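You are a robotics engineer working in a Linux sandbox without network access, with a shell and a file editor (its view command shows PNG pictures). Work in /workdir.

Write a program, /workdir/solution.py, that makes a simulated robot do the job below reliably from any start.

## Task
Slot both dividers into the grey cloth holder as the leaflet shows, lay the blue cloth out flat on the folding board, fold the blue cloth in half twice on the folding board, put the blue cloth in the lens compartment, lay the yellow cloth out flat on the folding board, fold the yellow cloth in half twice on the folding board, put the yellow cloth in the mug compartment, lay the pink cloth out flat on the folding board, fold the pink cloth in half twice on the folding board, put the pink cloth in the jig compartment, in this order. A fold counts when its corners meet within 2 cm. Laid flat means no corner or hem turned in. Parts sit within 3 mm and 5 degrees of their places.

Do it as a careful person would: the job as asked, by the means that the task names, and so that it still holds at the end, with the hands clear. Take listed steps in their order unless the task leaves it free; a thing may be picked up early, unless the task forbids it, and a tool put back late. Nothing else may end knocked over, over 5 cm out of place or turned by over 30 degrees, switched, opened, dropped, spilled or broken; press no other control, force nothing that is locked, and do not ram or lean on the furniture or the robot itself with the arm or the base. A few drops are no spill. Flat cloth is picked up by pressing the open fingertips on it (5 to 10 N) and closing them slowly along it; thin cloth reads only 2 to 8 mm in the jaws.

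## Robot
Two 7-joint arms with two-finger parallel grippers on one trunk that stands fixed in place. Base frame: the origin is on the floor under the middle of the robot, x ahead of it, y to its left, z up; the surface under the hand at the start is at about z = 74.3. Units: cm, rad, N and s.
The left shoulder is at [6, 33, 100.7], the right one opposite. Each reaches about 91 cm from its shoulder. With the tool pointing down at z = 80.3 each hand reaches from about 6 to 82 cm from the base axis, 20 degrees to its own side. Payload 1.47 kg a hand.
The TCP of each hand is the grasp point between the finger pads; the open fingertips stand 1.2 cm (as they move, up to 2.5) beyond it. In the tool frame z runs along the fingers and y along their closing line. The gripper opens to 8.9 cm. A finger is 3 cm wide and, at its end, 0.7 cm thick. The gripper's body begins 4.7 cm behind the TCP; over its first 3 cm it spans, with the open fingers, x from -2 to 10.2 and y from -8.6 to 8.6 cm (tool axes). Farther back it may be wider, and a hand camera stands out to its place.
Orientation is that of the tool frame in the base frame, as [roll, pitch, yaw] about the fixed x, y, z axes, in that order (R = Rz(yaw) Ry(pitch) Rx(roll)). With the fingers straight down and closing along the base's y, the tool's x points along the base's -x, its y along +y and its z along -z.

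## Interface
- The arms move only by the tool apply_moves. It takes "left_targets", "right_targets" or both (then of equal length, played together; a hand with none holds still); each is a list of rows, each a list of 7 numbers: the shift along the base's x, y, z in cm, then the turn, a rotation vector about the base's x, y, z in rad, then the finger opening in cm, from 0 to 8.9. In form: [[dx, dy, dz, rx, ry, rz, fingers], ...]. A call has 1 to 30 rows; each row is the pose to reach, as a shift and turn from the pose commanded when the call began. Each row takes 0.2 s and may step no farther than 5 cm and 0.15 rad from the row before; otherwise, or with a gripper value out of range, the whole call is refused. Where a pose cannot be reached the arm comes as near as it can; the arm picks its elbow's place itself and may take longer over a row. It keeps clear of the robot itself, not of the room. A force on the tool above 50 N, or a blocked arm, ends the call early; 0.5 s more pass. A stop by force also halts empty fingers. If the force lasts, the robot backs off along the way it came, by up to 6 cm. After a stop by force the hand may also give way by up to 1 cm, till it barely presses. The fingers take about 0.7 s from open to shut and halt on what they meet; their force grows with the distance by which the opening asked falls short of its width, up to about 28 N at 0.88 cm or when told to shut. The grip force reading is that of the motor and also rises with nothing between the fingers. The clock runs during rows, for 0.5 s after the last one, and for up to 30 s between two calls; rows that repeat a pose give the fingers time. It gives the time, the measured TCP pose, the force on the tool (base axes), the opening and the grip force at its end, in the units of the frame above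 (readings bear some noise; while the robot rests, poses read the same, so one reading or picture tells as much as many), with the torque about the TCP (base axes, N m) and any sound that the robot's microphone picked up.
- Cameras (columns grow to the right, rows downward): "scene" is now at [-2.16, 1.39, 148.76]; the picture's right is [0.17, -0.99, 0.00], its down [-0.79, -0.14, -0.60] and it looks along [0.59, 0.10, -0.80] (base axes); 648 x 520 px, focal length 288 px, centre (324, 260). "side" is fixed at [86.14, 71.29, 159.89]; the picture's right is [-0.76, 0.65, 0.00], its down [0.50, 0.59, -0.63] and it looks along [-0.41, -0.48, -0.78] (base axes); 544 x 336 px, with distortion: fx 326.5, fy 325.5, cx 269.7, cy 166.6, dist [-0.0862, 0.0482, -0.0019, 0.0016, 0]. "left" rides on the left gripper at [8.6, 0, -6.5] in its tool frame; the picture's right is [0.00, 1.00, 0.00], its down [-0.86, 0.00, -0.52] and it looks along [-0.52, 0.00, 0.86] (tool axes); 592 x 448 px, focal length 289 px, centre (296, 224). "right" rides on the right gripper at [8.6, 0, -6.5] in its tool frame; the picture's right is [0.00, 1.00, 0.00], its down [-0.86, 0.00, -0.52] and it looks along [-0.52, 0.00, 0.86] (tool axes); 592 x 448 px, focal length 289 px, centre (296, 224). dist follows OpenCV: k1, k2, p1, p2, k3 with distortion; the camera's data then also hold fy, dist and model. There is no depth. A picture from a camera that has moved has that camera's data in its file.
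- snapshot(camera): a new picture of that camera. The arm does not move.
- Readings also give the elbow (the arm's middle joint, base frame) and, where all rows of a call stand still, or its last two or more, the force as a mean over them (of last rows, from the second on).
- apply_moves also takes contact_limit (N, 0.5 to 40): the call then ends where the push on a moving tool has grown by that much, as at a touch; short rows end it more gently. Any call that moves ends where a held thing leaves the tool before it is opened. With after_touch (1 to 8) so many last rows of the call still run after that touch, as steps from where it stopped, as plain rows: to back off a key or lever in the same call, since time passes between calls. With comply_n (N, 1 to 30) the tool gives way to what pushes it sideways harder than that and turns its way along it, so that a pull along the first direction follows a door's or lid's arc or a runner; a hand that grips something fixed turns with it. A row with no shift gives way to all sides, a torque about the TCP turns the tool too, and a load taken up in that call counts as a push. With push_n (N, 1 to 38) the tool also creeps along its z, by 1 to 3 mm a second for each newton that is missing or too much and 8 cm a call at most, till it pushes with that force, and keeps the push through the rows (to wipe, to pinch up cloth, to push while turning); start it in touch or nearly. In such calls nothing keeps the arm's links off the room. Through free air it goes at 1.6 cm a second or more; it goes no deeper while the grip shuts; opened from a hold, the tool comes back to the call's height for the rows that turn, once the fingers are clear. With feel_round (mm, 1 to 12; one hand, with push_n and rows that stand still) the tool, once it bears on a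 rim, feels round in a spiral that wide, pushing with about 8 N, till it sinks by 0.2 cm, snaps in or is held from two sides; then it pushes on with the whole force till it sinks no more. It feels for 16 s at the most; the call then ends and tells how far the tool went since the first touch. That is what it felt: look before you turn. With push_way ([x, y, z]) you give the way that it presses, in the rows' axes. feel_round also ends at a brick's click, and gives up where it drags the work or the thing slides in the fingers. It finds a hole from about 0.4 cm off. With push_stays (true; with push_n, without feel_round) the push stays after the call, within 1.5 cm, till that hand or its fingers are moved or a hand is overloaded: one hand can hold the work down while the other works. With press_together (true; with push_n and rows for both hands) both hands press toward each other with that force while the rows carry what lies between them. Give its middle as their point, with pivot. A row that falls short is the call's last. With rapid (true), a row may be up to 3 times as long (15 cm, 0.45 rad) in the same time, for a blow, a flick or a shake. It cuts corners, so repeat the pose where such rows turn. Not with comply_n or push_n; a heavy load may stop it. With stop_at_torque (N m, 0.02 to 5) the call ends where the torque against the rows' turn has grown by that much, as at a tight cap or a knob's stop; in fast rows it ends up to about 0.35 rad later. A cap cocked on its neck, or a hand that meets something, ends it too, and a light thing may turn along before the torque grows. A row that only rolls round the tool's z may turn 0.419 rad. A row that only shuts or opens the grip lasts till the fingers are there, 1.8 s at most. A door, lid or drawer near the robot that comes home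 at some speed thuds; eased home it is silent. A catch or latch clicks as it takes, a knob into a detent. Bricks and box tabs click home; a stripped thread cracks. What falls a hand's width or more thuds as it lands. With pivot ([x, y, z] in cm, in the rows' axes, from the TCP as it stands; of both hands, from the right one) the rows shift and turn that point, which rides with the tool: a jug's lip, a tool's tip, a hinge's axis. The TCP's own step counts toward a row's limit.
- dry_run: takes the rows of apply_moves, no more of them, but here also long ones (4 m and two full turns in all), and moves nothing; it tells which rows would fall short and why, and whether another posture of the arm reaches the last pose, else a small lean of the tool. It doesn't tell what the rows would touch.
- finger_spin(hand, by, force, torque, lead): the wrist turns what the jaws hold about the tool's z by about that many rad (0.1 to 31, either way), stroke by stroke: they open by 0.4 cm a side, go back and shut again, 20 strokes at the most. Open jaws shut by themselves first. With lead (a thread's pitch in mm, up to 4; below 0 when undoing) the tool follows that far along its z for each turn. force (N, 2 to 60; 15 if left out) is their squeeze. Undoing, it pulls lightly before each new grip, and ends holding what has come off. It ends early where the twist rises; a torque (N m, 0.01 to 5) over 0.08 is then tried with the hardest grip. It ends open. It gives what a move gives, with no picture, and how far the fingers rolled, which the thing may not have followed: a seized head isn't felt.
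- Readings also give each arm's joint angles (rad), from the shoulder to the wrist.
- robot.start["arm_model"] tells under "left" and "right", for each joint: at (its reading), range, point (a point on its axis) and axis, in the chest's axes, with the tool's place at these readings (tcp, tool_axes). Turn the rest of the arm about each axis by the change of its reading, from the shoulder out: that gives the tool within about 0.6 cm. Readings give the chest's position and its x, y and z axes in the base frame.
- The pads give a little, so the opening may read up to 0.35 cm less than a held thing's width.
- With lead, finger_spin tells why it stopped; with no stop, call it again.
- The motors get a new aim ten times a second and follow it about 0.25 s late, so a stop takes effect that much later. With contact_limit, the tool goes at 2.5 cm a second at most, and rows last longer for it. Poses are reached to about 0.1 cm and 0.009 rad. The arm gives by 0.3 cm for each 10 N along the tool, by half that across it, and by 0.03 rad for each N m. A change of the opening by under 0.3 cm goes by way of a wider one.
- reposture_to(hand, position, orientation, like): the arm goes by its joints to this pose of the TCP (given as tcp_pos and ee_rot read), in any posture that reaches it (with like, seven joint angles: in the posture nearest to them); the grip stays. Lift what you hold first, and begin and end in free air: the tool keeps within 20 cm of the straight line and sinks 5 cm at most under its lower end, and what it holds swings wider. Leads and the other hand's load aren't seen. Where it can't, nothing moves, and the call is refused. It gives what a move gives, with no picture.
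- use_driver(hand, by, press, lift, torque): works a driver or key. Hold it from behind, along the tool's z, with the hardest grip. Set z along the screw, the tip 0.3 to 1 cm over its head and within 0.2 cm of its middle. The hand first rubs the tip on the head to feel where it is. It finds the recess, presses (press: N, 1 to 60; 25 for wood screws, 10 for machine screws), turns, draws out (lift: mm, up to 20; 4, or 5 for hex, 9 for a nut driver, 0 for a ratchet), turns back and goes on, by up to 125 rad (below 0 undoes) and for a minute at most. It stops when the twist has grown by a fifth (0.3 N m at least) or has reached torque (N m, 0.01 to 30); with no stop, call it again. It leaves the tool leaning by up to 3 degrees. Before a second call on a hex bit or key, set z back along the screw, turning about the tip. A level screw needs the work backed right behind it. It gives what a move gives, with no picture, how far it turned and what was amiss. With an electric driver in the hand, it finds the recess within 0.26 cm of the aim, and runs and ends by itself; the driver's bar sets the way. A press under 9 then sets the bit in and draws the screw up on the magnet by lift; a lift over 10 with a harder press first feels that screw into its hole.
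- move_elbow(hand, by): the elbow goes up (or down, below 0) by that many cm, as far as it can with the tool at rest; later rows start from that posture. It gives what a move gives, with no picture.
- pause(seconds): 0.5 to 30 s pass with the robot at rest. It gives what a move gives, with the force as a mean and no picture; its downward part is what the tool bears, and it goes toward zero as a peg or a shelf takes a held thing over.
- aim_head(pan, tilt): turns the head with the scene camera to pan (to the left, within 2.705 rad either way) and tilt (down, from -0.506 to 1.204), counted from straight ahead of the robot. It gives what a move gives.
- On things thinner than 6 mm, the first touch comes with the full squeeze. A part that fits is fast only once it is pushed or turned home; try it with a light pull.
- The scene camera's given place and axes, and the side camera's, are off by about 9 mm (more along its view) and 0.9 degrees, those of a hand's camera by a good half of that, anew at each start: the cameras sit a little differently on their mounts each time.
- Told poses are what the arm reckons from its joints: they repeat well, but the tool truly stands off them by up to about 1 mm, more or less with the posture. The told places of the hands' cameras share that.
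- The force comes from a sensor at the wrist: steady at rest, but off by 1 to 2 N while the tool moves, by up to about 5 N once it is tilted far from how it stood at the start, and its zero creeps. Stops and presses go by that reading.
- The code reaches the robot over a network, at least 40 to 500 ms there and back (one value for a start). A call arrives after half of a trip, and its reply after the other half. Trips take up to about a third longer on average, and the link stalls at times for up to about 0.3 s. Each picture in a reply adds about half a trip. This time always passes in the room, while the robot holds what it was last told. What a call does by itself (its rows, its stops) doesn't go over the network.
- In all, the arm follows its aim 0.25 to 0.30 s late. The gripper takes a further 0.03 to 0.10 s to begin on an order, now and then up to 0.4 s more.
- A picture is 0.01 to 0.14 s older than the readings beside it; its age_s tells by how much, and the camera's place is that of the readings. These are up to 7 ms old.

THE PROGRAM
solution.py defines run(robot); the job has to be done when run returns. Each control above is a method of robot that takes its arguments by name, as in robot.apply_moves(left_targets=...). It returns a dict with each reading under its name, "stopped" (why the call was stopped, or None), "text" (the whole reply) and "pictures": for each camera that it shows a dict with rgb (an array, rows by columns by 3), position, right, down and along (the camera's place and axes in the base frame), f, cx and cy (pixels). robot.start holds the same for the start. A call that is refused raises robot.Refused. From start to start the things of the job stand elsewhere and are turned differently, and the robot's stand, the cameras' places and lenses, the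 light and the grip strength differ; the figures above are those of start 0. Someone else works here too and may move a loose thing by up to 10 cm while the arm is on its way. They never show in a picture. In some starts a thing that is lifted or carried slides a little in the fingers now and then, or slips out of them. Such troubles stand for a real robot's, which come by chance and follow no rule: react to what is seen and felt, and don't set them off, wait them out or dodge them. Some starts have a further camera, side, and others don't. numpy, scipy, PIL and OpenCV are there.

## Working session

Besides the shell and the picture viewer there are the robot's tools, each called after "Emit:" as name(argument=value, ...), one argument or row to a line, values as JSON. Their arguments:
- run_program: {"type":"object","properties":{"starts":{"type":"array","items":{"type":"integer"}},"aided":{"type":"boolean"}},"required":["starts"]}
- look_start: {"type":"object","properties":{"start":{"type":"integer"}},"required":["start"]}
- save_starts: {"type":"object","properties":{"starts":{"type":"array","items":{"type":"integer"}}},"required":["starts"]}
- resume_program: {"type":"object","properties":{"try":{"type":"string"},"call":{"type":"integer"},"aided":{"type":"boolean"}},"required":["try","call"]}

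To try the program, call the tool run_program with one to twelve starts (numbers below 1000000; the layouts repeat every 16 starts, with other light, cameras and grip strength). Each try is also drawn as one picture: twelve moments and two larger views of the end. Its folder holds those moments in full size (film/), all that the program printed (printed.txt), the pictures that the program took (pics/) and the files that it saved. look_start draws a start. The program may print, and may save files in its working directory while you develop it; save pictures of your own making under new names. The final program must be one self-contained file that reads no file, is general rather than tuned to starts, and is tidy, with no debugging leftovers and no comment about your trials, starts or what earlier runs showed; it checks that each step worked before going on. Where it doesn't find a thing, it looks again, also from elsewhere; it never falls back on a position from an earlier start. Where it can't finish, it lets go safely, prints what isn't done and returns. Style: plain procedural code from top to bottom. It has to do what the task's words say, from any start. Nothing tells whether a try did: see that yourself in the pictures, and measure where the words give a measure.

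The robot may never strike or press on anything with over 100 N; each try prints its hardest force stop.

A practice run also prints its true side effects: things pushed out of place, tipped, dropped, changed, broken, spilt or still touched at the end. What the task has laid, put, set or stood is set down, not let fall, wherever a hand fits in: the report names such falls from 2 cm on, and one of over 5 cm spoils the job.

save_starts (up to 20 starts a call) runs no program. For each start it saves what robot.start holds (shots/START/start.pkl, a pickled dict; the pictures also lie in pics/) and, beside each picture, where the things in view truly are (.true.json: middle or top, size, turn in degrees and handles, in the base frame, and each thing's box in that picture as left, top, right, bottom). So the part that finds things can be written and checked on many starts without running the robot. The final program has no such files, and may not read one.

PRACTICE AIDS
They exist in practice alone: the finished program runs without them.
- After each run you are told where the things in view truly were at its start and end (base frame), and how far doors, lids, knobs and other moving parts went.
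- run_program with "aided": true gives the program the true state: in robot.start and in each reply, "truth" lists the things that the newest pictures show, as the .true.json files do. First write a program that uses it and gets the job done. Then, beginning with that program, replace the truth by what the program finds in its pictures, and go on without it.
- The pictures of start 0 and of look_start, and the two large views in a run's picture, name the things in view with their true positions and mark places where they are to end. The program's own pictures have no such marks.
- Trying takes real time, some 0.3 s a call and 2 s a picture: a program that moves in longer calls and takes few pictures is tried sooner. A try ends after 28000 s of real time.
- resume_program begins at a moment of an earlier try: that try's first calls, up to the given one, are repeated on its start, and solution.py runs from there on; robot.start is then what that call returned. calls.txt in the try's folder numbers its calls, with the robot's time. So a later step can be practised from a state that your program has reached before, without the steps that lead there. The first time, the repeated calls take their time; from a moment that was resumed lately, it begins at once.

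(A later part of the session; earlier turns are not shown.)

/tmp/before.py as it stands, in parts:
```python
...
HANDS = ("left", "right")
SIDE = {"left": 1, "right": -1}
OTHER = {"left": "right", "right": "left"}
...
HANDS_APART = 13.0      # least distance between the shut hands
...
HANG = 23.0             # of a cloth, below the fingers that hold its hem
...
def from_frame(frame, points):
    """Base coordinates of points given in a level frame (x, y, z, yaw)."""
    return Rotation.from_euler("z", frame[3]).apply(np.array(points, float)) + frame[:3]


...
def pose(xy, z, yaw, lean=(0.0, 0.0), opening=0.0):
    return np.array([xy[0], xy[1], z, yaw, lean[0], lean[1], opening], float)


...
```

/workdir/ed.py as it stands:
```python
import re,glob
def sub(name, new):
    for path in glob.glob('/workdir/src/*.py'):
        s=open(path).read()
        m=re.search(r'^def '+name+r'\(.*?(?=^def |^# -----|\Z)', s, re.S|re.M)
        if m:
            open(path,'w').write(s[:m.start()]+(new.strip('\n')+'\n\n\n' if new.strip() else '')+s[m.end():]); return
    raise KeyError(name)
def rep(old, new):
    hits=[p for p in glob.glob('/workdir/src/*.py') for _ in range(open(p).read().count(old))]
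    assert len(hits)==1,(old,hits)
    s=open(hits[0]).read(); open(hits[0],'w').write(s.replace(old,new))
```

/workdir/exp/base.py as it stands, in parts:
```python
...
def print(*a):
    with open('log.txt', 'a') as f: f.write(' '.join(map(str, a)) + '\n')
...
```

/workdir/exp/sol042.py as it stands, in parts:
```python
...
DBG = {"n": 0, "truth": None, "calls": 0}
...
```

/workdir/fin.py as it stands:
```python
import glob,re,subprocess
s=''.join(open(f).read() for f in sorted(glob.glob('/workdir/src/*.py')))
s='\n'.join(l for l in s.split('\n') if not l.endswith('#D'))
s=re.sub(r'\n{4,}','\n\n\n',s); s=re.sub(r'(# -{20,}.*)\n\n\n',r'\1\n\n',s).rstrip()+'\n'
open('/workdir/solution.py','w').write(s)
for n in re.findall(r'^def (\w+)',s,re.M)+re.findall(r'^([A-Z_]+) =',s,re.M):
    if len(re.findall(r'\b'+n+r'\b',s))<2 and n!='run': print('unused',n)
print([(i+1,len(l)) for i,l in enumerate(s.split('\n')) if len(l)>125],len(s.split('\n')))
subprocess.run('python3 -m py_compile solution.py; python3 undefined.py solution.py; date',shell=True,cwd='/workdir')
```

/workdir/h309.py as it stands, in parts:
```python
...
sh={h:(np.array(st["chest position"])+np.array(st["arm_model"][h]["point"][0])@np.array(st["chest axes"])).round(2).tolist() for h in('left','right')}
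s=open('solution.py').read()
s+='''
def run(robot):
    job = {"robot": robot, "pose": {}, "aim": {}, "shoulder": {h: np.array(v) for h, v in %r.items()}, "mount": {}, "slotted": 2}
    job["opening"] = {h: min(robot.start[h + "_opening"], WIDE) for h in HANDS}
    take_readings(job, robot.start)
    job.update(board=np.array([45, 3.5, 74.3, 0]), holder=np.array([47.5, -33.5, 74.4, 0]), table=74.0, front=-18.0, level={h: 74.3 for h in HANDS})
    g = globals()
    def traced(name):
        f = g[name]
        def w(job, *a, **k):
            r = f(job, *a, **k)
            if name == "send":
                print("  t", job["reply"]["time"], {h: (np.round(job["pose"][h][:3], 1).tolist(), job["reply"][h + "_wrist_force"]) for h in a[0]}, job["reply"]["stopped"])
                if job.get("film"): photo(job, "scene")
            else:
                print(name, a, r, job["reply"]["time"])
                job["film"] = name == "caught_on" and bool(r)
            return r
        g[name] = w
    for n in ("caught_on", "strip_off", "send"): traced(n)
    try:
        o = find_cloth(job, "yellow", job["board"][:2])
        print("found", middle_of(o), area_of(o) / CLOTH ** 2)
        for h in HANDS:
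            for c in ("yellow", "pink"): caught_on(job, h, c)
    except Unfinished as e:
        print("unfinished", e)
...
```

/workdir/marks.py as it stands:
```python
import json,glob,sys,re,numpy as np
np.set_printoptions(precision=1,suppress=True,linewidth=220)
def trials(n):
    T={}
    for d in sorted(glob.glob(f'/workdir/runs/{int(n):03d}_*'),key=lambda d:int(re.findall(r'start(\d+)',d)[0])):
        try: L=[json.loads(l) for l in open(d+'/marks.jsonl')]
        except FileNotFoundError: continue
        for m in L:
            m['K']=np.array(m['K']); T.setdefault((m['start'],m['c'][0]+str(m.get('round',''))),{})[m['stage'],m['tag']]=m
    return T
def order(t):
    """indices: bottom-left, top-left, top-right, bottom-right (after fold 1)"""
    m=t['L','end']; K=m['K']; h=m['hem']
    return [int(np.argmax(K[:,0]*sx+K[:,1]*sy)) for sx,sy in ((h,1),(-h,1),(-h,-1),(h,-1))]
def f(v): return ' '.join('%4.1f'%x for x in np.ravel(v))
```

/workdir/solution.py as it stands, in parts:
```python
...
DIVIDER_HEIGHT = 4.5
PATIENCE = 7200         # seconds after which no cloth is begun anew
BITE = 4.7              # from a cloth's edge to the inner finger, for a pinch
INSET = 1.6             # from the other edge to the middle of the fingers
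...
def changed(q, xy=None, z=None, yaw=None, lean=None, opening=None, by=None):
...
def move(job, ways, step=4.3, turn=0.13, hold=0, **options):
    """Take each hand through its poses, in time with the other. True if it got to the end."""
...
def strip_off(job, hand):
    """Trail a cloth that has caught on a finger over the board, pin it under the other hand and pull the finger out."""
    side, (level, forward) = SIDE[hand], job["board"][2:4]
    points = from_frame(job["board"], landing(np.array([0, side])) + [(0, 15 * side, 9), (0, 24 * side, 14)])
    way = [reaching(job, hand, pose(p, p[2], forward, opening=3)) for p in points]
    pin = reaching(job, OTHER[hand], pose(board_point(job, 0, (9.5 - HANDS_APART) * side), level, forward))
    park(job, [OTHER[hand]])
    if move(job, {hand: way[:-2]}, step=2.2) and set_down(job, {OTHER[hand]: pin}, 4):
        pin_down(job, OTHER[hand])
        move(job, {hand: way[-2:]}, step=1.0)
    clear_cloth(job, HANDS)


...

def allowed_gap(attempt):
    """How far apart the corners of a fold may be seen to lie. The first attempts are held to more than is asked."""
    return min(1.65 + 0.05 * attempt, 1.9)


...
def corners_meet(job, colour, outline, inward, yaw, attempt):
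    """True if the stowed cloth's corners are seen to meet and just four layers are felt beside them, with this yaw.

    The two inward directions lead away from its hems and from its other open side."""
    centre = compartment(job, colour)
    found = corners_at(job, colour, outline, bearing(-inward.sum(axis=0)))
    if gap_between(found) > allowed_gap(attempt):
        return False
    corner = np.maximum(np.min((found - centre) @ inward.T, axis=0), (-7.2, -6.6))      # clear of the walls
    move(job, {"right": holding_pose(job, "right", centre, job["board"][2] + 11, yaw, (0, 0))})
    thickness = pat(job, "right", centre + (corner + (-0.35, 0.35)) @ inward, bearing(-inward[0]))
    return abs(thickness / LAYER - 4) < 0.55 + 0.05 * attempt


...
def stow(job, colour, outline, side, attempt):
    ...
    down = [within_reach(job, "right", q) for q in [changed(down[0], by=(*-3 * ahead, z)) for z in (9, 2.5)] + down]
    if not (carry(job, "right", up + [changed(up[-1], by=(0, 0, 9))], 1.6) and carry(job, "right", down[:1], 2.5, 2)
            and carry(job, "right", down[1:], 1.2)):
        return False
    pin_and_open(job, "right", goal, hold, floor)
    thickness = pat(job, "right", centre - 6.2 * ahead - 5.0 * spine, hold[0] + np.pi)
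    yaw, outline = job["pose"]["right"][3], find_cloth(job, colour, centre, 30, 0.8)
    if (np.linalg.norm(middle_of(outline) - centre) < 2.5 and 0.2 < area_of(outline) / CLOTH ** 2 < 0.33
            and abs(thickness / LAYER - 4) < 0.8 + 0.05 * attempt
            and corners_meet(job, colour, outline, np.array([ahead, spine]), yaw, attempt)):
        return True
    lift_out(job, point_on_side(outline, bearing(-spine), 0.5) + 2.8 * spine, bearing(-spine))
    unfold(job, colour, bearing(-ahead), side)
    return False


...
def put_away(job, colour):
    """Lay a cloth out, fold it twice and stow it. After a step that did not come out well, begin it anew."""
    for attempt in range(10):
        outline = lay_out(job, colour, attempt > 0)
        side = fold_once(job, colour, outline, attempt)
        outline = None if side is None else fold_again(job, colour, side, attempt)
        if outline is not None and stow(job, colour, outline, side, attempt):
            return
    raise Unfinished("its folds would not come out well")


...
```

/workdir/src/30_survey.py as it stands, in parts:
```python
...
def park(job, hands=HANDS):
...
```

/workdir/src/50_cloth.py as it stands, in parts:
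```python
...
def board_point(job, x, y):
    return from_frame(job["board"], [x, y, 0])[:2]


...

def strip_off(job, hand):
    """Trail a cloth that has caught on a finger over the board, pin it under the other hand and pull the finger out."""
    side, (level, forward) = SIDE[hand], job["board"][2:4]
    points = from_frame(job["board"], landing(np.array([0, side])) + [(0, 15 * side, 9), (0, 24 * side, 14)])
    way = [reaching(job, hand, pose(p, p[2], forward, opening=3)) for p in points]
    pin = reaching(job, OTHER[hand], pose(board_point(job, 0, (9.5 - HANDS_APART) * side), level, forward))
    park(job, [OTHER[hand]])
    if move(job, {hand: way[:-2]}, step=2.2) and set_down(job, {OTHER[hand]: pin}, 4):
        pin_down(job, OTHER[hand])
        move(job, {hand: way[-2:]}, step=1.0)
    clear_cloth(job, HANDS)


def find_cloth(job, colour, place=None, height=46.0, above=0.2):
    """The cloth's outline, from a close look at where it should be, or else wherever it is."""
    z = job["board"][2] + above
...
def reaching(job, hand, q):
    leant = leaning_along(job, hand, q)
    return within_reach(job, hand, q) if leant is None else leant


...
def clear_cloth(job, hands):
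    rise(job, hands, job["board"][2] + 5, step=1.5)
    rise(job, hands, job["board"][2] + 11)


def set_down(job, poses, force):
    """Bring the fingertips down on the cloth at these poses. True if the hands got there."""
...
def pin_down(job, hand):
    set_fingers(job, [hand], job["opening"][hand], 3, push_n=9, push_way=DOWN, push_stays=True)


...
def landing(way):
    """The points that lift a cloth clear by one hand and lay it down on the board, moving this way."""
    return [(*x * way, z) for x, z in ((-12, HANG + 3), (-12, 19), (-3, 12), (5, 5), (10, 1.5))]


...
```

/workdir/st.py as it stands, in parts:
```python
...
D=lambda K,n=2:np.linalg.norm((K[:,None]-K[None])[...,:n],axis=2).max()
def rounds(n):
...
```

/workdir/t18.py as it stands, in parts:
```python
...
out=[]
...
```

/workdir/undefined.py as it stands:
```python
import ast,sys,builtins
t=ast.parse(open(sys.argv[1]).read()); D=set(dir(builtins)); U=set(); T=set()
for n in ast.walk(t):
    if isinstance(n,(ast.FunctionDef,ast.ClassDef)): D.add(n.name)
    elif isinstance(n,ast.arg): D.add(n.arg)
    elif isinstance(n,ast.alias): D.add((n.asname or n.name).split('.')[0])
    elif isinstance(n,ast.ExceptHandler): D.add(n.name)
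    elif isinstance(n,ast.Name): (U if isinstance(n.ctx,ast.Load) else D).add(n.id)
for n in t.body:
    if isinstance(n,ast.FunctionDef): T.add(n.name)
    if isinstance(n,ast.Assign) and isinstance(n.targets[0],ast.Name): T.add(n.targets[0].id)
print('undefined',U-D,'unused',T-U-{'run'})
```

View /workdir/m309.png

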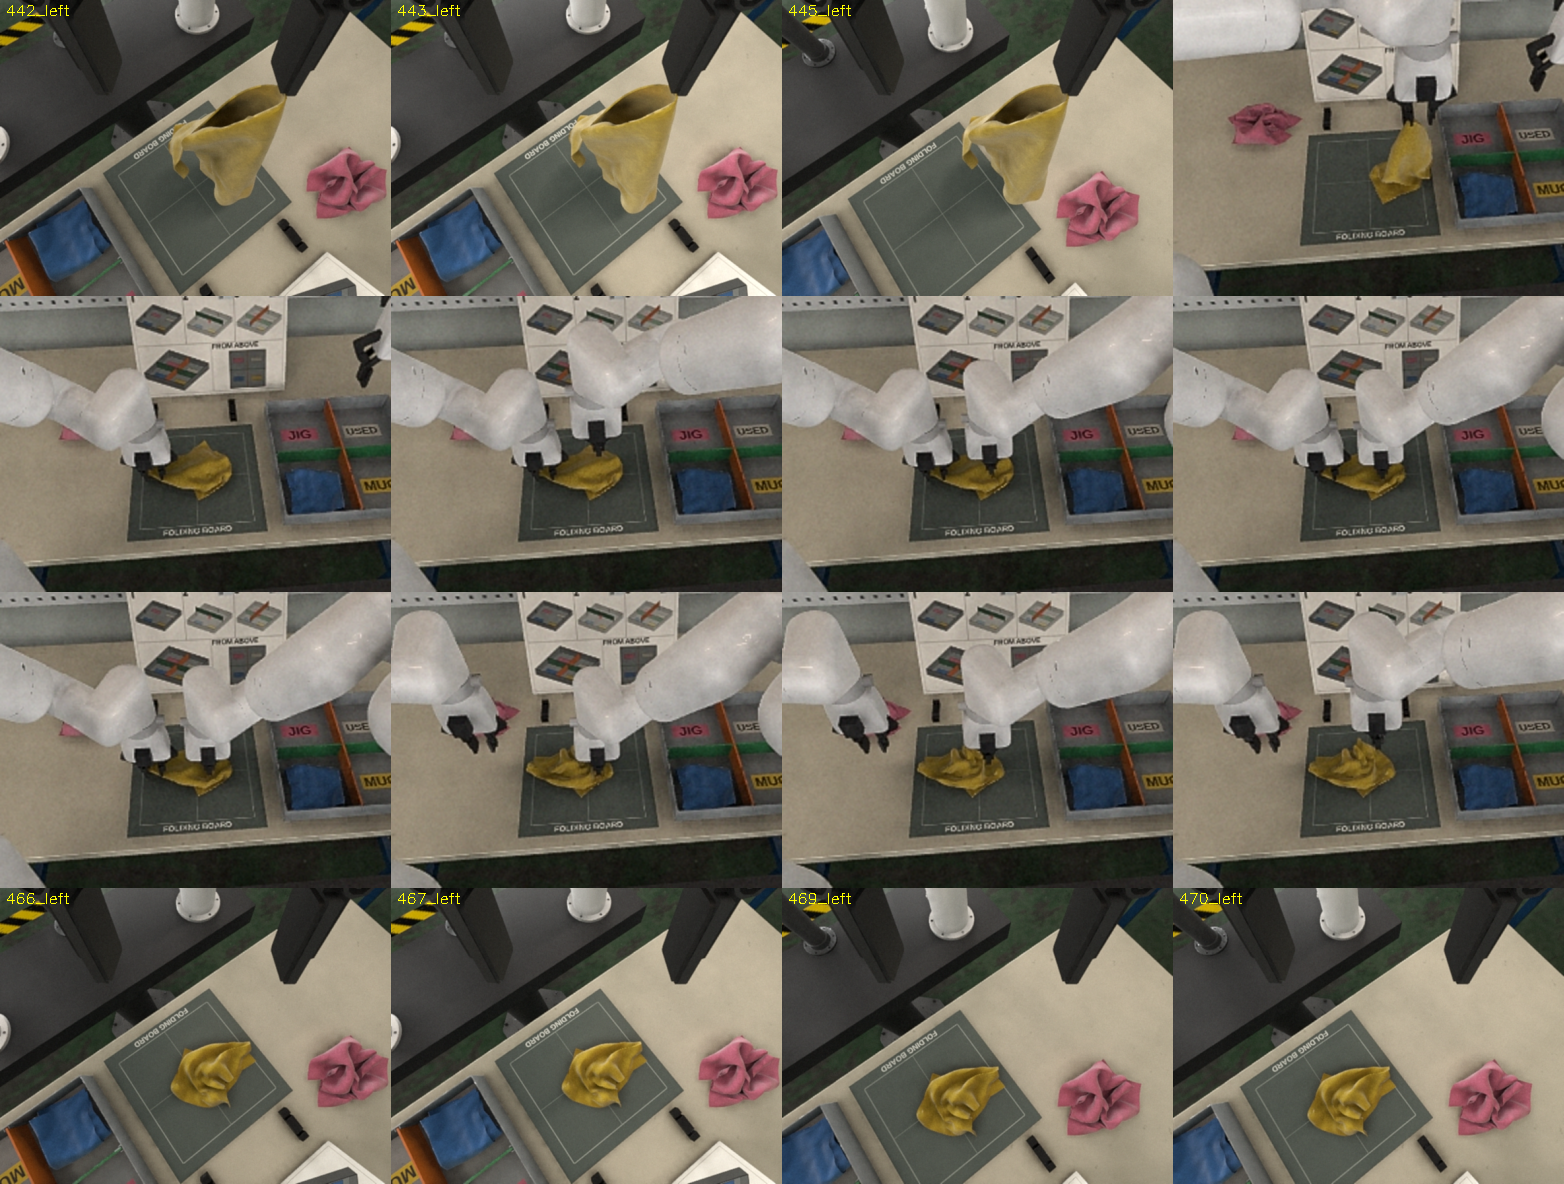

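```bash
cd /workdir; cat > d54.py <<'E'
from st import *
for n in (54,55,56,57,59):
  for name,L,t in rounds(n):
    if ('F2','end') not in t: continue
    g=lambda st:[m['V'].get('gap') for m in L if m['stage']==st and m['tag']=='gap']
    p=[round(m['V']['pat']/.146,1) for m in L if m['tag']=='pat']
    print(n,name,'F2 D%.1f'%D(t['F2','end']['K']),g('F2'),('S D%.1f'%D(t['S','end']['K']),g('S')) if ('S','end') in t else '',p,'U' if L[-1]['stage']=='U' else '')
E
python3 d54.py | grep -v '^54' | sed "s/[(),']//g" | tail -135
python3 fin.py; python3 - <<'E'
s=open('solution.py').read()
s=s.replace('''        move(job, {hand: way[-2:]}, step=1.0)
''','''        top = changed(way[-3], by=(0, 0, 24))
        for limit in (6, 6, 6, 6, 6, 6):
            if move(job, {hand: top}, step=0.8, contact_limit=limit):
                break
''')
open('solution.py','w').write(s)
E
python3 h309.py; sed -i 's/for c in ("yellow", "pink"): caught_on(job, h, c)/pass/; s/if job.get("film"): photo/if 0: photo/' solution.py
```

```text
undefined set() unused set()
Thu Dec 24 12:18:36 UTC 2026
[] 2010Traceback (most recent call last):
  File "/workdir/d54.py", line 6, in <module>
    p=[round(m['V']['pat']/.146,1) for m in L if m['tag']=='pat']
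             ~~~~~~^^^^^^^
KeyError: 'pat'
```

Emit:
resume_program(
  try="060_start309",
  call=388,
)

```text
start 309: the program ran to its end; ended at 832 s after 23 calls; force stops 0; side effects: none; picture: runs/063_start309/film.png
truly, at the start (base frame, cm): green divider middle [64.0, 3.5, 76.6], turned -90.0 degrees; orange divider middle [68.0, 3.5, 76.6], turned -90.0 degrees; blue cloth middle [35.7, 30.3, 75.4], its own corners [[42.7, 25.4, 74.1], [43.9, 39.5, 76.7], [27.9, 39.1, 74.1], [29.2, 20.8, 74.1]], 44% lying open; folding board top [45.0, 3.5, 74.3], turned 90.0 degrees; lens compartment top [38.9, -24.9, 74.4], turned 90.0 degrees; yellow cloth middle [49.8, 33.5, 75.5], its own corners [[44.1, 24.5, 74.1], [53.7, 24.6, 74.1], [55.0, 40.8, 74.1], [44.6, 39.2, 74.1]], 31% lying open; mug compartment top [38.9, -42.1, 74.4], turned 90.0 degrees; pink cloth middle [65.0, 32.4, 75.5], its own corners [[60.4, 24.2, 74.1], [67.0, 21.6, 74.2], [68.9, 42.7, 74.3], [59.6, 39.9, 74.1]], 32% lying open; jig compartment top [56.1, -24.9, 74.4], turned 90.0 degrees
truly, at the end (base frame, cm): green divider middle [47.5, -33.5, 76.6], turned -90.0 degrees; orange divider middle [47.6, -33.5, 76.6], turned -180.0 degrees; blue cloth middle [37.7, -25.2, 75.1], its own corners [[33.1, -18.6, 75.1], [32.2, -20.6, 74.6], [32.7, -19.4, 74.6], [31.9, -19.0, 74.5]], 25% lying open; folding board top [45.0, 3.5, 74.3], turned 90.0 degrees; lens compartment top [38.9, -24.9, 74.4], turned 90.0 degrees; yellow cloth middle [44.6, 6.3, 75.6], its own corners [[53.0, 4.6, 74.4], [45.5, 11.1, 74.8], [49.1, 13.4, 74.4], [37.9, -0.5, 74.5]], 29% lying open; mug compartment top [38.9, -42.1, 74.4], turned 90.0 degrees; pink cloth middle [64.9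, 32.3, 75.5], its own corners [[61.3, 23.8, 74.1], [67.0, 21.5, 74.2], [69.0, 42.7, 74.3], [59.7, 39.9, 74.1]], 32% lying open; jig compartment top [56.1, -24.9, 74.4], turned 90.0 degrees
 -0.2])} None
  t 793.6 {'left': ([40.9, 16.6, 109.3], [1.0, -0.6, -0.1])} None
caught_on ('left', 'yellow') True 793.6
  t 797.5 {'left': ([45.0, -8.5, 95.1], [0.3, -0.6, -0.5])} None
  t 801.1 {'left': ([45.0, 13.5, 75.8], [0.4, -0.8, -0.5])} None
  t 803.8 {'right': ([44.9, 0.0, 84.3], [0.3, -0.9, 0.6])} None
  t 804.9 {'right': ([45.0, -0.1, 76.8], [0.5, -0.4, 0.6])} None
  t 807.1 {'right': ([45.1, 0.1, 74.6], [0.2, -0.2, 1.6])} stopped in row 8 (right hand): the force on the tool changed by as much as was asked; the commanded pose now lies on the row's line, as far along as the tool got
  t 808.3 {'right': ([45.1, 0.1, 74.5], [-0.9, -1.8, 9.5])} None
  t 813.8 {'left': ([45.0, 13.4, 88.2], [0.3, -1.6, -2.1])} None
  t 816.4 {'left': ([44.9, 13.3, 91.7], [0.2, -3.8, -4.6])} stopped in row 6 (left hand): the force on the tool changed by as much as was asked; the commanded pose now lies on the row's line, as far along as the tool got
  t 818.2 {'left': ([44.8, 13.2, 93.2], [0.1, -5.7, -7.5])} stopped in row 4 (left hand): the force on the tool changed by as much as was asked; the commanded pose now lies on the row's line, as far along as the tool got
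  t 819.8 {'left': ([44.6, 13.1, 94.1], [-0.1, -6.5, -9.8])} stopped in row 4 (left hand): the force on the tool changed by as much as was asked; the commanded pose now lies on the row's line, as far along as the tool got
  t 821.6 {'left': ([44.2, 12.8, 95.2], [0.0, -7.6, -11.5])} stopped in row 4 (left hand): the force on the tool changed by as much as was asked; the commanded pose now lies on the row's line, as far along as the tool got
  t 823.3 {'left': ([44.1, 12.6, 96.2], [0.3, -7.5, -12.8])} stopped in row 4 (left hand): the force on the tool changed by as much as was asked; the commanded pose now lies on the row's line, as far along as the tool got
  t 825.0 {'left': ([44.4, 12.9, 97.3], [0.6, 0.0, -1.4])} stopped in row 4 (left hand): the force on the tool changed by as much as was asked; the commanded pose now lies on the row's line, as far along as the tool got
  t 826.2 {'left': ([44.3, 12.9, 97.3], [0.6, -0.4, -0.6]), 'right': ([45.1, -0.0, 79.3], [0.3, -0.5, 0.5])} None
  t 827.2 {'left': ([44.4, 12.9, 97.3], [0.7, -0.2, -0.5]), 'right': ([45.0, -0.0, 85.3], [0.4, -0.6, 0.2])} None
strip_off ('left',) None 827.2
  t 829.6 {'right': ([41.9, -32.5, 104.3], [0.1, -0.5, 0.3])} None
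  t 831.8 {'left': ([40.8, 6.6, 109.3], [1.0, -0.2, 0.1])} None
found [44.7787243   6.57903426] 0.27288236591412485
```

```bash
cd /workdir; python3 - <<'E'
from ed import *
sub('strip_off','''
def strip_off(job, hand):
    """Trail a cloth that has caught on a finger over the board, pin it under the other hand and ease the finger out."""
    side, (level, forward) = SIDE[hand], job["board"][2:4]
    points = from_frame(job["board"], landing(np.array([0, side])) + [(0, 10 * side, HANG + 8)])
    *trail, top = (reaching(job, hand, pose(p, p[2], forward, opening=3)) for p in points)
    pin = reaching(job, OTHER[hand], pose(board_point(job, 0, (9.5 - HANDS_APART) * side), level, forward))
    park(job, [OTHER[hand]])
    if move(job, {hand: trail}, step=2.2) and set_down(job, {OTHER[hand]: pin}, 4):
        pin_down(job, OTHER[hand])
        for _ in range(10):
            if move(job, {hand: top}, step=0.8, contact_limit=6):
                break
    clear_cloth(job, HANDS)
''')
E
python3 fin.py; sed -i "s/if m\['tag'\]=='pat'\]/if m['tag']=='pat' and 'pat' in m['V']]/" d54.py; python3 d54.py | grep -v '^54' | sed "s/[(),']//g" | tail -135
```

```text
undefined set() unused set()
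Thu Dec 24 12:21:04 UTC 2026
[] 2012
55 224b1 F2 D2.4 [2.48 2.48]  [] U
55 224b2 F2 D2.2 [2.3 2.3]  [] U
55 224b3 F2 D1.0 [0.07 0.8] S D1.4 [1.33] [] 
55 225b0 F2 D1.7 [0.13 0.6] S D1.6 [0.2] [] U
55 225b1 F2 D1.0 [0.87 0.87]  [] 
55 226b0 F2 D1.7 [1.65 1.65] S D2.2 [1.61] [] 
55 226y2 F2 D2.2 [1.63 1.63] S D2.5 [3.18] [] U
55 228b1 F2 D1.3 [1.36 1.36] S D1.0 [0.93] [] 
55 228y0 F2 D1.3 [1.23 1.23] S D1.5 [1.61] [] 
55 228p0 F2 D0.9 [0.63 0.63] S D1.6 [0.76] [] U
55 228p1 F2 D1.4 [1.1 1.1] S D1.6 [1.47] [] U
55 229b0 F2 D2.1 [0.07 1.67] S D2.3 [0.0] [] U
55 229b2 F2 D1.6 [0.76 0.76] S D0.7 [0.63] [] 
55 229y0 F2 D4.8 [0.93 0.93] S D2.5 [2.42] [] U
55 230b0 F2 D1.3 [1.33 1.33] S D1.0 [0.87] [] 
55 230y0 F2 D1.0 [1.04 1.04] S D3.5 [0.28] [] 
55 230p0 F2 D0.7 [0.43 0.43] S D1.1 [0.52] [] U
55 231b0 F2 D0.5 [0.3 0.4] S D0.8 [0.07] [] U
55 231b2 F2 D2.7 [0.07 0.84] S D2.1 [2.2] [] U
55 234b2 F2 D1.2 [1.16 1.16] S D1.1 [0.76] [] 
55 234y0 F2 D2.7 [1.48 1.48] S D3.1 [1.77] [] 
55 238b0 F2 D1.3 [0.27 0.52] S D1.1 [0.6] [] 
55 238y0 F2 D2.1 [2.05 2.05]  [] U
55 238y1 F2 D0.9 [0.66 0.66] S D2.6 [2.65] [] U
55 239b0 F2 D1.2 [1.15 1.15] S D1.1 [0.57] [] 
55 239y0 F2 D1.2 [1.12 1.12] S D1.1 [0.91] [] 
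55 239p0 F2 D2.1 [2.09 2.09]  [] U
55 239p1 F2 D1.3 [1.27 1.27] S D1.2 [1.16] [] U
55 239p2 F2 D1.8 [1.75 1.75] S D2.1 [2.07] [] U
56 240b0 F2 D1.7 [1.72 1.72] S D1.6 [1.02] [] 
56 240y2 F2 D1.7 [0.67 0.67] S D2.3 [1.94] [] 
56 241b0 F2 D0.9 [0.68 0.68] S D1.1 [0.52] [] 
56 241y2 F2 D2.8 [0.81 0.81] S D3.4 [0.89] [] 
56 241p0 F2 D1.4 [0.93 0.93] S D1.7 [0.93] [] 
56 242b0 F2 D1.0 [0.78 0.78] S D1.1 [0.78] [] 
56 242y0 F2 D13.8 []  [] U
56 242y1 F2 D0.9 [0.91 0.91] S D1.1 [0.75] [] 
56 242p0 F2 D0.7 [0.43 0.43] S D0.8 [0.3] [] 
56 244b0 F2 D1.5 [1.07 1.07] S D1.5 [1.61] [] 
56 244y0 F2 D2.3 [1.78 1.83] S D2.4 [1.98] [] U
56 244y2 F2 D1.5 [1.44 1.44] S D3.4 [2.42] [] U
56 245b1 F2 D1.9 [1.73 1.73] S D2.2 [0.84] [] 
56 245y0 F2 D1.4 [0.09 1.25] S D0.9 [0.78] [] 
56 245p0 F2 D1.4 [0.99 0.99] S D1.3 [0.93] [] 
56 246b0 F2 D1.3 [0.6 0.6] S D1.5 [1.34] [] 
56 246y1 F2 D1.6 [1.64 1.64] S D1.9 [1.84] [] 
56 246p0 F2 D0.7 [0.54 0.54] S D0.6 [0.39] [] 
56 247b0 F2 D0.6 [0.33 0.4] S D0.4 [0.36] [] 
56 247y0 F2 D3.3 []  [] U
56 247y1 F2 D2.2 [0.8 0.83] S D3.1 [0.84] [] 
56 249b0 F2 D2.1 [2.28 2.28]  [] U
56 249b1 F2 D2.1 [2.24 2.24]  [] U
56 249b2 F2 D1.3 [1.15 1.15] S D1.7 [1.53] [] 
56 251b0 F2 D1.4 [1.23 1.32] S D2.1 [1.46] [] 
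56 251y0 F2 D1.7 [0.95 1.03] S D1.8 [1.34] [] 
56 251p1 F2 D1.9 [1.97 1.97]  [] U
56 253b0 F2 D1.5 [1.53 1.53] S D2.7 [2.26] [] U
56 253b1 F2 D2.6 [1.99 1.99]  [] U
56 253b2 F2 D1.4 [1.39 1.39] S D1.4 [1.37] [] 
56 254b2 F2 D1.3 [0.15 0.98] S D2.2 [0.13] [] U
56 254b3 F2 D1.9 [2.03 2.03]  [] U
56 255b0 F2 D1.1 [0.38 0.53] S D1.5 [1.52] [] 
56 255y0 F2 D0.8 [0.67 0.67] S D3.3 [0.0] [] U
56 255y1 F2 D3.7 [0.15 0.82] S D3.7 [1.63] [] 
56 255p0 F2 D1.6 [1.58 1.58] S D1.5 [1.0] [] 
57 256b0 F2 D1.3 [0.2 0.56] S D1.7 [1.8] [] U
57 256b1 F2 D1.5 [1.55 1.55] S D1.8 [1.6] [] 
57 256y0 F2 D1.6 [1.51 1.51] S D1.6 [1.44] [] 
57 256p0 F2 D1.3 [1.28 1.28] S D1.9 [2.03] [] U
57 256p1 F2 D8.2 []  [] U
57 256p2 F2 D1.8 [0.55 1.41] S D1.8 [0.54] [] U
57 258b0 F2 D1.6 [1.54 1.54] S D1.9 [1.75] [] U
57 258b1 F2 D1.1 [1.0 1.01] S D1.2 [1.07] [] 
57 259b1 F2 D2.6 [0.9 0.9] S D1.9 [0.8] [] 
57 259y0 F2 D0.6 [0.63 0.63] S D0.8 [0.72] [] 
57 259p1 F2 D2.2 [1.8 1.8]  [] U
57 259p2 F2 D1.6 [0.67 0.67] S D1.4 [0.89] [] U
57 260b0 F2 D0.7 [0.78 0.78] S D1.3 [1.27] [] 
57 260y1 F2 D1.2 [1.14 1.14] S D1.6 [1.47] [] 
57 260p0 F2 D1.1 [0.45 0.45] S D1.2 [0.49] [] U
57 261b0 F2 D4.6 [1.25 1.25] S D4.9 [1.88] [] U
57 261b1 F2 D1.5 [1.65 1.65] S D2.1 [1.99] [] U
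57 261b2 F2 D2.2 [1.2 1.2] S D2.3 [1.63] [] 
57 261y0 F2 D1.1 [0.55 0.55] S D2.4 [2.48] [] U
57 263b0 F2 D0.6 [0.48 0.48] S D1.7 [0.07] [] U
57 266b0 F2 D1.1 [0.95 0.97] S D1.3 [1.29] [] 
57 266y0 F2 D1.7 []  [] U
57 266y1 F2 D0.7 [0.0 0.2] S D2.9 [1.31] [] 
57 266p0 F2 D2.4 [0.07 0.43] S D2.4 [0.15] [] U
57 269b0 F2 D2.4 [1.36 1.4] S D2.3 [1.47] [] 
57 269y0 F2 D5.0 [4.96 4.96]  [] U
57 269y1 F2 D1.2 [1.2 1.43] S D2.1 [2.03] [] U
57 270b0 F2 D1.1 [0.36 0.78] S D1.1 [0.49] [] 
57 271b0 F2 D0.9 [0.72 0.95] S D0.9 [0.68] [] 
57 271y0 F2 D1.4 [1.31 1.31] S D1.6 [1.61] [] 
57 271p2 F2 D2.5 [2.58 2.58]  [] U
57 271p4 F2 D0.8 [0.42 0.42] S D0.9 [0.0] [] U
59 272b0 F2 D1.8 [3.98 3.98]  [4.1] U
59 272b3 F2 D1.5 [1.1 1.1] S D1.7 [1.73] [3.7 3.7 3.4] 
59 273b0 F2 D0.4 [0.36 0.37] S D0.9 [0.13] [3.8 4.5 4.2] 
59 273y0 F2 D1.8 [1.7 1.7]  [3.4] U
59 273y2 F2 D1.2 [0.13 0.68] S D1.6 [1.16] [3.7 4.2 3.8] 
59 274b2 F2 D0.8 [0.21 0.38] S D1.1 [0.15] [3.6 4.0 4.2] 
59 275b0 F2 D0.4 [0.47 0.47] S D1.4 [0.21] [3.4 4.2 4.2] 
59 275y0 F2 D1.6 [1.36 1.36] S D1.7 [1.33] [3.4 4.0 4.0] 
59 275p0 F2 D1.9 [1.14 1.14] S D1.3 [0.57] [3.4 3.8 4.2] 
59 276b0 F2 D1.6 [1.6 1.6] S D2.0 [1.94] [3.4 3.9 3.8] U
59 276b1 F2 D1.5 [0.09 0.94] S D1.6 [0.07] [3.6 3.8 3.6] 
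59 276y0 F2 D0.7 [0.85 0.85] S D0.9 [0.71] [3.6 4.4 4.0] 
59 276p0 F2 D1.4 [1.05 1.13] S D1.1 [0.27] [3.6 4.2 4.2] 
59 278b0 F2 D5.2 [0.76 0.76] S D5.5 [0.51] [3.4 4.3 3.2] 
59 278y0 F2 D1.6 [1.24 1.24] S D1.8 [1.67] [3.6 3.2 3.6] U
59 278y1 F2 D4.6 [2.47 2.47]  [2.9] U
59 278y2 F2 D1.3 [0.33 0.46] S D1.4 [0.09] [2.7 3.6 4.1] 
59 279b0 F2 D1.1 [0.61 0.61] S D0.9 [0.21] [3.4 3.8 3.8] 
59 279y0 F2 D1.5 [1.28 1.28] S D1.0 [1.04] [3.1 4.0 3.8] 
59 279p0 F2 D1.3 [0.4 1.05] S D1.8 [0.15] [3.2 4.0 3.4] 
59 280b0 F2 D0.8 [0.8 0.8] S D1.0 [1.0] [3.7 3.9 3.8] 
59 280y0 F2 D3.0 [3.1 3.1]  [3.6] U
59 280y1 F2 D1.1 [0.07 0.61] S D1.4 [0.0] [3.4 3.8 3.8] 
59 280p0 F2 D0.6 [0.07 0.53] S D0.9 [0.78] [3.4 4.0 3.6] 
59 281b1 F2 D0.8 [0.8 0.8] S D2.0 [1.9] [3.4 4.0 3.6] U
59 281b3 F2 D0.9 [0.67 1.02] S D1.4 [1.18] [3.5 3.4 3.8] 
59 281y0 F2 D1.0 [0.99 0.99] S D1.2 [1.14] [3.5 3.8 3.8] 
59 282b0 F2 D0.7 [0.63 0.63] S D1.0 [1.12] [3.6 3.9 3.9] 
59 282y0 F2 D1.6 [0.93 0.93] S D1.2 [1.07] [3.7 4.2 4.0] 
59 282p2 F2 D1.2 [1.07 1.07] S D1.3 [1.22] [3.5 4.0 3.8] 
59 283b1 F2 D1.3 [1.44 1.6] S D1.8 [1.16] [3.4 4.4 3.7] 
59 283y0 F2 D0.6 [0.07 0.52] S D0.6 [0.15] [3.5 4.3 4.1] 
59 283p0 F2 D0.6 [0.07 0.35] S D0.6 [0.63] [3.6 4.5 4.1] 
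59 285b0 F2 D1.7 [1.75 1.75]  [1.6] U
59 285b2 F2 D18.0 []  [6.5] U
59 285b3 F2 D3.4 [2.05 2.05]  [1.3] U
59 285b4 F2 D0.9 [0.85 0.96] S D1.6 [1.6] [1.5 4.1 3.9] 
```

```bash
cd /workdir; python3 - <<'E'
from ed import *
sub('allowed_gap','''
def leniency(attempt):
    """From 0 to 1, how far the checks of a fold are eased. The first attempts are held to more than is asked."""
    return np.clip((attempt - 4) / 12, 0, 1)


def allowed_gap(attempt):
    """How far apart the corners of a fold may be seen to lie; hidden ones may lie a little farther off."""
    return 1.45 + 0.45 * leniency(attempt)
''')
rep('< 0.55 + 0.05 * attempt','< 0.55 + 0.45 * leniency(attempt)')
rep('< 0.8 + 0.05 * attempt','< 0.8 + 0.45 * leniency(attempt)')
rep('''    for attempt in range(10):
        DBG["round"]''','''    for attempt in range(ATTEMPTS):
        DBG["round"]''')
rep('''PATIENCE = 7200         # seconds after which no cloth is begun anew
''','''ATTEMPTS = 24           # at folding one cloth
PATIENCE = 15000        # seconds after which no cloth is begun anew
''')
E
python3 fin.py; cp solution.py final_064.py; diff final_060.py solution.py; (timeout 100 python3 fake.py | tail -5); python3 h309.py; sed -i 's/for c in ("yellow", "pink"): caught_on(job, h, c)/pass/; s/if job.get("film"): photo/if 0: photo/' solution.py
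```

```text
undefined set() unused set()
[] 2018
45c45,46
< PATIENCE = 7200         # seconds after which no cloth is begun anew
---
> ATTEMPTS = 24           # at folding one cloth
> PATIENCE = 15000        # seconds after which no cloth is begun anew
1119a1121,1148
> def caught_on(job, hand, colour):
>     """True if the cloth hangs from one of the open fingers: what shows of it then moves along with the hand."""
>     first = cloth_outline(look(job, hand), colour, job["board"][2])
>     if first is None:
>         return False
>     aside = SIDE[hand] * on_board(job, job["pose"][hand])[1]
>     shift = (10 if aside < 22 else -10) * outer_side(hand, job["board"][3])
>     if not move(job, {hand: changed(commanded(job, hand), by=shift)}, step=2, hold=3):
>         return False
>     second = cloth_outline(look(job, hand), colour, job["board"][2])
>     return second is not None and np.percentile([abs(depth_in(first + shift, p)) for p in second[::20]], 90) < 4
> 
> 
> def strip_off(job, hand):
>     """Trail a cloth that has caught on a finger over the board, pin it under the other hand and ease the finger out."""
>     side, (level, forward) = SIDE[hand], job["board"][2:4]
>     points = from_frame(job["board"], landing(np.array([0, side])) + [(0, 10 * side, HANG + 8)])
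>     *trail, top = (reaching(job, hand, pose(p, p[2], forward, opening=3)) for p in points)
>     pin = reaching(job, OTHER[hand], pose(board_point(job, 0, (9.5 - HANDS_APART) * side), level, forward))
>     park(job, [OTHER[hand]])
>     if move(job, {hand: trail}, step=2.2) and set_down(job, {OTHER[hand]: pin}, 4):
>         pin_down(job, OTHER[hand])
>         for _ in range(10):
>             if move(job, {hand: top}, step=0.8, contact_limit=6):
>                 break
>     clear_cloth(job, HANDS)
> 
> 
1143a1173,1177
>             caught = next((h for h in (hand, OTHER[hand]) if caught_on(job, h, colour)), None)
>             if caught:
>                 strip_off(job, caught)
>                 place = job["board"][:2]
>                 continue
1665a1700,1704
> def leniency(attempt):
>     """From 0 to 1, how far the checks of a fold are eased. The first attempts are held to more than is asked."""
>     return np.clip((attempt - 4) / 12, 0, 1)
> 
> 
1667,1668c1706,1707
<     """How far apart the corners of a fold may be seen to lie. The first attempts are held to more than is asked."""
<     return min(1.65 + 0.05 * attempt, 1.9)
---
>     """How far apart the corners of a fold may be seen to lie; hidden ones may lie a little farther off."""
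>     return 1.45 + 0.45 * leniency(attempt)
1860c1899
<     return abs(thickness / LAYER - 4) < 0.55 + 0.05 * attempt
---
>     return abs(thickness / LAYER - 4) < 0.55 + 0.45 * leniency(attempt)
1935c1974
<             and abs(thickness / LAYER - 4) < 0.8 + 0.05 * attempt
---
>             and abs(thickness / LAYER - 4) < 0.8 + 0.45 * leniency(attempt)
1947c1986
<     for attempt in range(10):
---
>     for attempt in range(ATTEMPTS):
neat ok False 8s
neat ok False 16s
match ok True 6s
neat ok False 4s
135303.0778
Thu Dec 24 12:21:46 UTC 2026
```

Emit:
resume_program(
  try="060_start309",
  call=388,
)

```text
start 309: the program ran to its end; ended at 834 s after 21 calls; force stops 0; side effects: none; picture: runs/064_start309/film.png
truly, at the start (base frame, cm): green divider middle [64.0, 3.5, 76.6], turned -90.0 degrees; orange divider middle [68.0, 3.5, 76.6], turned -90.0 degrees; blue cloth middle [35.7, 30.3, 75.4], its own corners [[42.7, 25.4, 74.1], [43.9, 39.5, 76.7], [27.9, 39.1, 74.1], [29.2, 20.8, 74.1]], 44% lying open; folding board top [45.0, 3.5, 74.3], turned 90.0 degrees; lens compartment top [38.9, -24.9, 74.4], turned 90.0 degrees; yellow cloth middle [49.8, 33.5, 75.5], its own corners [[44.1, 24.5, 74.1], [53.7, 24.6, 74.1], [55.0, 40.8, 74.1], [44.6, 39.2, 74.1]], 31% lying open; mug compartment top [38.9, -42.1, 74.4], turned 90.0 degrees; pink cloth middle [65.0, 32.4, 75.5], its own corners [[60.4, 24.2, 74.1], [67.0, 21.6, 74.2], [68.9, 42.7, 74.3], [59.6, 39.9, 74.1]], 32% lying open; jig compartment top [56.1, -24.9, 74.4], turned 90.0 degrees
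truly, at the end (base frame, cm): green divider middle [47.5, -33.5, 76.6], turned -90.0 degrees; orange divider middle [47.6, -33.5, 76.6], turned -180.0 degrees; blue cloth middle [37.7, -25.2, 75.1], its own corners [[33.1, -18.6, 75.1], [32.2, -20.6, 74.6], [32.7, -19.4, 74.6], [31.9, -19.0, 74.5]], 25% lying open; folding board top [45.0, 3.5, 74.3], turned 90.0 degrees; lens compartment top [38.9, -24.9, 74.4], turned 90.0 degrees; yellow cloth middle [45.8, 4.2, 75.6], its own corners [[54.3, 4.2, 74.8], [47.7, 8.5, 74.5], [50.5, 1.1, 74.4], [37.5, 0.9, 74.5]], 28% lying open; mug compartment top [38.9, -42.1, 74.4], turned 90.0 degrees; pink cloth middle [64.9, 32.3, 75.5], its own corners [[61.3, 23.8, 74.1], [67.0, 21.5, 74.2], [69.0, 42.7, 74.3], [59.7, 39.9, 74.1]], 32% lying open; jig compartment top [56.1, -24.9, 74.4], turned 90.0 degrees
  t 790.9 {'left': ([40.8, 6.7, 109.3], [0.8, -0.7, -0.2])} None
  t 793.6 {'left': ([40.9, 16.6, 109.3], [0.8, -0.5, -0.4])} None
caught_on ('left', 'yellow') True 793.6
  t 797.5 {'left': ([45.0, -8.5, 95.1], [0.5, -0.8, -0.5])} None
  t 801.1 {'left': ([45.0, 13.5, 75.8], [0.6, -0.5, -0.5])} None
  t 803.8 {'right': ([45.0, 0.1, 84.3], [0.5, -0.8, 0.7])} None
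  t 804.9 {'right': ([45.1, -0.0, 76.8], [0.5, -0.4, 0.7])} None
  t 807.0 {'right': ([45.1, 0.1, 74.8], [0.0, -0.6, 2.8])} stopped in row 8 (right hand): the force on the tool changed by as much as was asked; the commanded pose now lies on the row's line, as far along as the tool got
  t 808.2 {'right': ([45.1, 0.1, 74.7], [-0.6, -1.5, 9.1])} None
  t 813.5 {'left': ([44.9, 13.2, 86.3], [0.6, -3.6, -3.6])} stopped in row 15 (left hand): the force on the tool changed by as much as was asked; the commanded pose now lies on the row's line, as far along as the tool got
  t 815.8 {'left': ([44.6, 13.1, 89.1], [-0.1, -5.5, -6.1])} stopped in row 6 (left hand): the force on the tool changed by as much as was asked; the commanded pose now lies on the row's line, as far along as the tool got
  t 817.6 {'left': ([44.2, 12.7, 90.5], [0.1, -6.7, -8.7])} stopped in row 4 (left hand): the force on the tool changed by as much as was asked; the commanded pose now lies on the row's line, as far along as the tool got
  t 819.2 {'left': ([43.8, 12.4, 91.4], [0.2, -7.4, -9.9])} stopped in row 4 (left hand): the force on the tool changed by as much as was asked; the commanded pose now lies on the row's line, as far along as the tool got
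  t 825.4 {'left': ([45.2, 13.8, 105.8], [0.6, -0.6, -0.6])} None
  t 826.8 {'left': ([45.2, 13.8, 105.8], [0.7, -0.4, -0.4]), 'right': ([45.0, -0.1, 78.9], [0.2, -0.7, 0.5])} None
  t 828.6 {'left': ([45.2, 13.8, 105.8], [0.4, -0.2, -0.7]), 'right': ([45.0, -0.0, 85.2], [0.3, -0.8, 0.6])} None
strip_off ('left',) None 828.6
  t 831.8 {'right': ([42.1, -32.4, 104.2], [0.5, -0.4, 0.4])} None
  t 834.0 {'left': ([40.8, 6.7, 109.2], [0.9, -0.3, 0.0])} None
found [45.51570912  4.62209211] 0.26495922728677296
```

```bash
cd /workdir; cp final_064.py solution.py
```

```text
(no output)
```

```bash
cd /workdir; cp final_064.py solution.py; cat >> solution.py <<'E'


import time
_t0, _send, _caught = time.monotonic(), send, caught_on


def send(job, rows, **options):
    if job["reply"]["time"] > 1900 or time.monotonic() - _t0 > 2880:
        raise TimeoutError("test cut-off at %.0f s" % job["reply"]["time"])
    return _send(job, rows, **options)


def caught_on(job, hand, colour):
    result = _caught(job, hand, colour)
    print("CAUGHT" if result else "free", end=" ")
    return result


_stow = stow


def stow(job, colour, outline, side, attempt):
    result = _stow(job, colour, outline, side, attempt)
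    print("[%s %d %s %.0f]" % (colour, attempt, "stowed" if result else "rejected", job["reply"]["time"]), end=" ")
    return result
E
python3 -m py_compile solution.py
```

```text
(no output)
```

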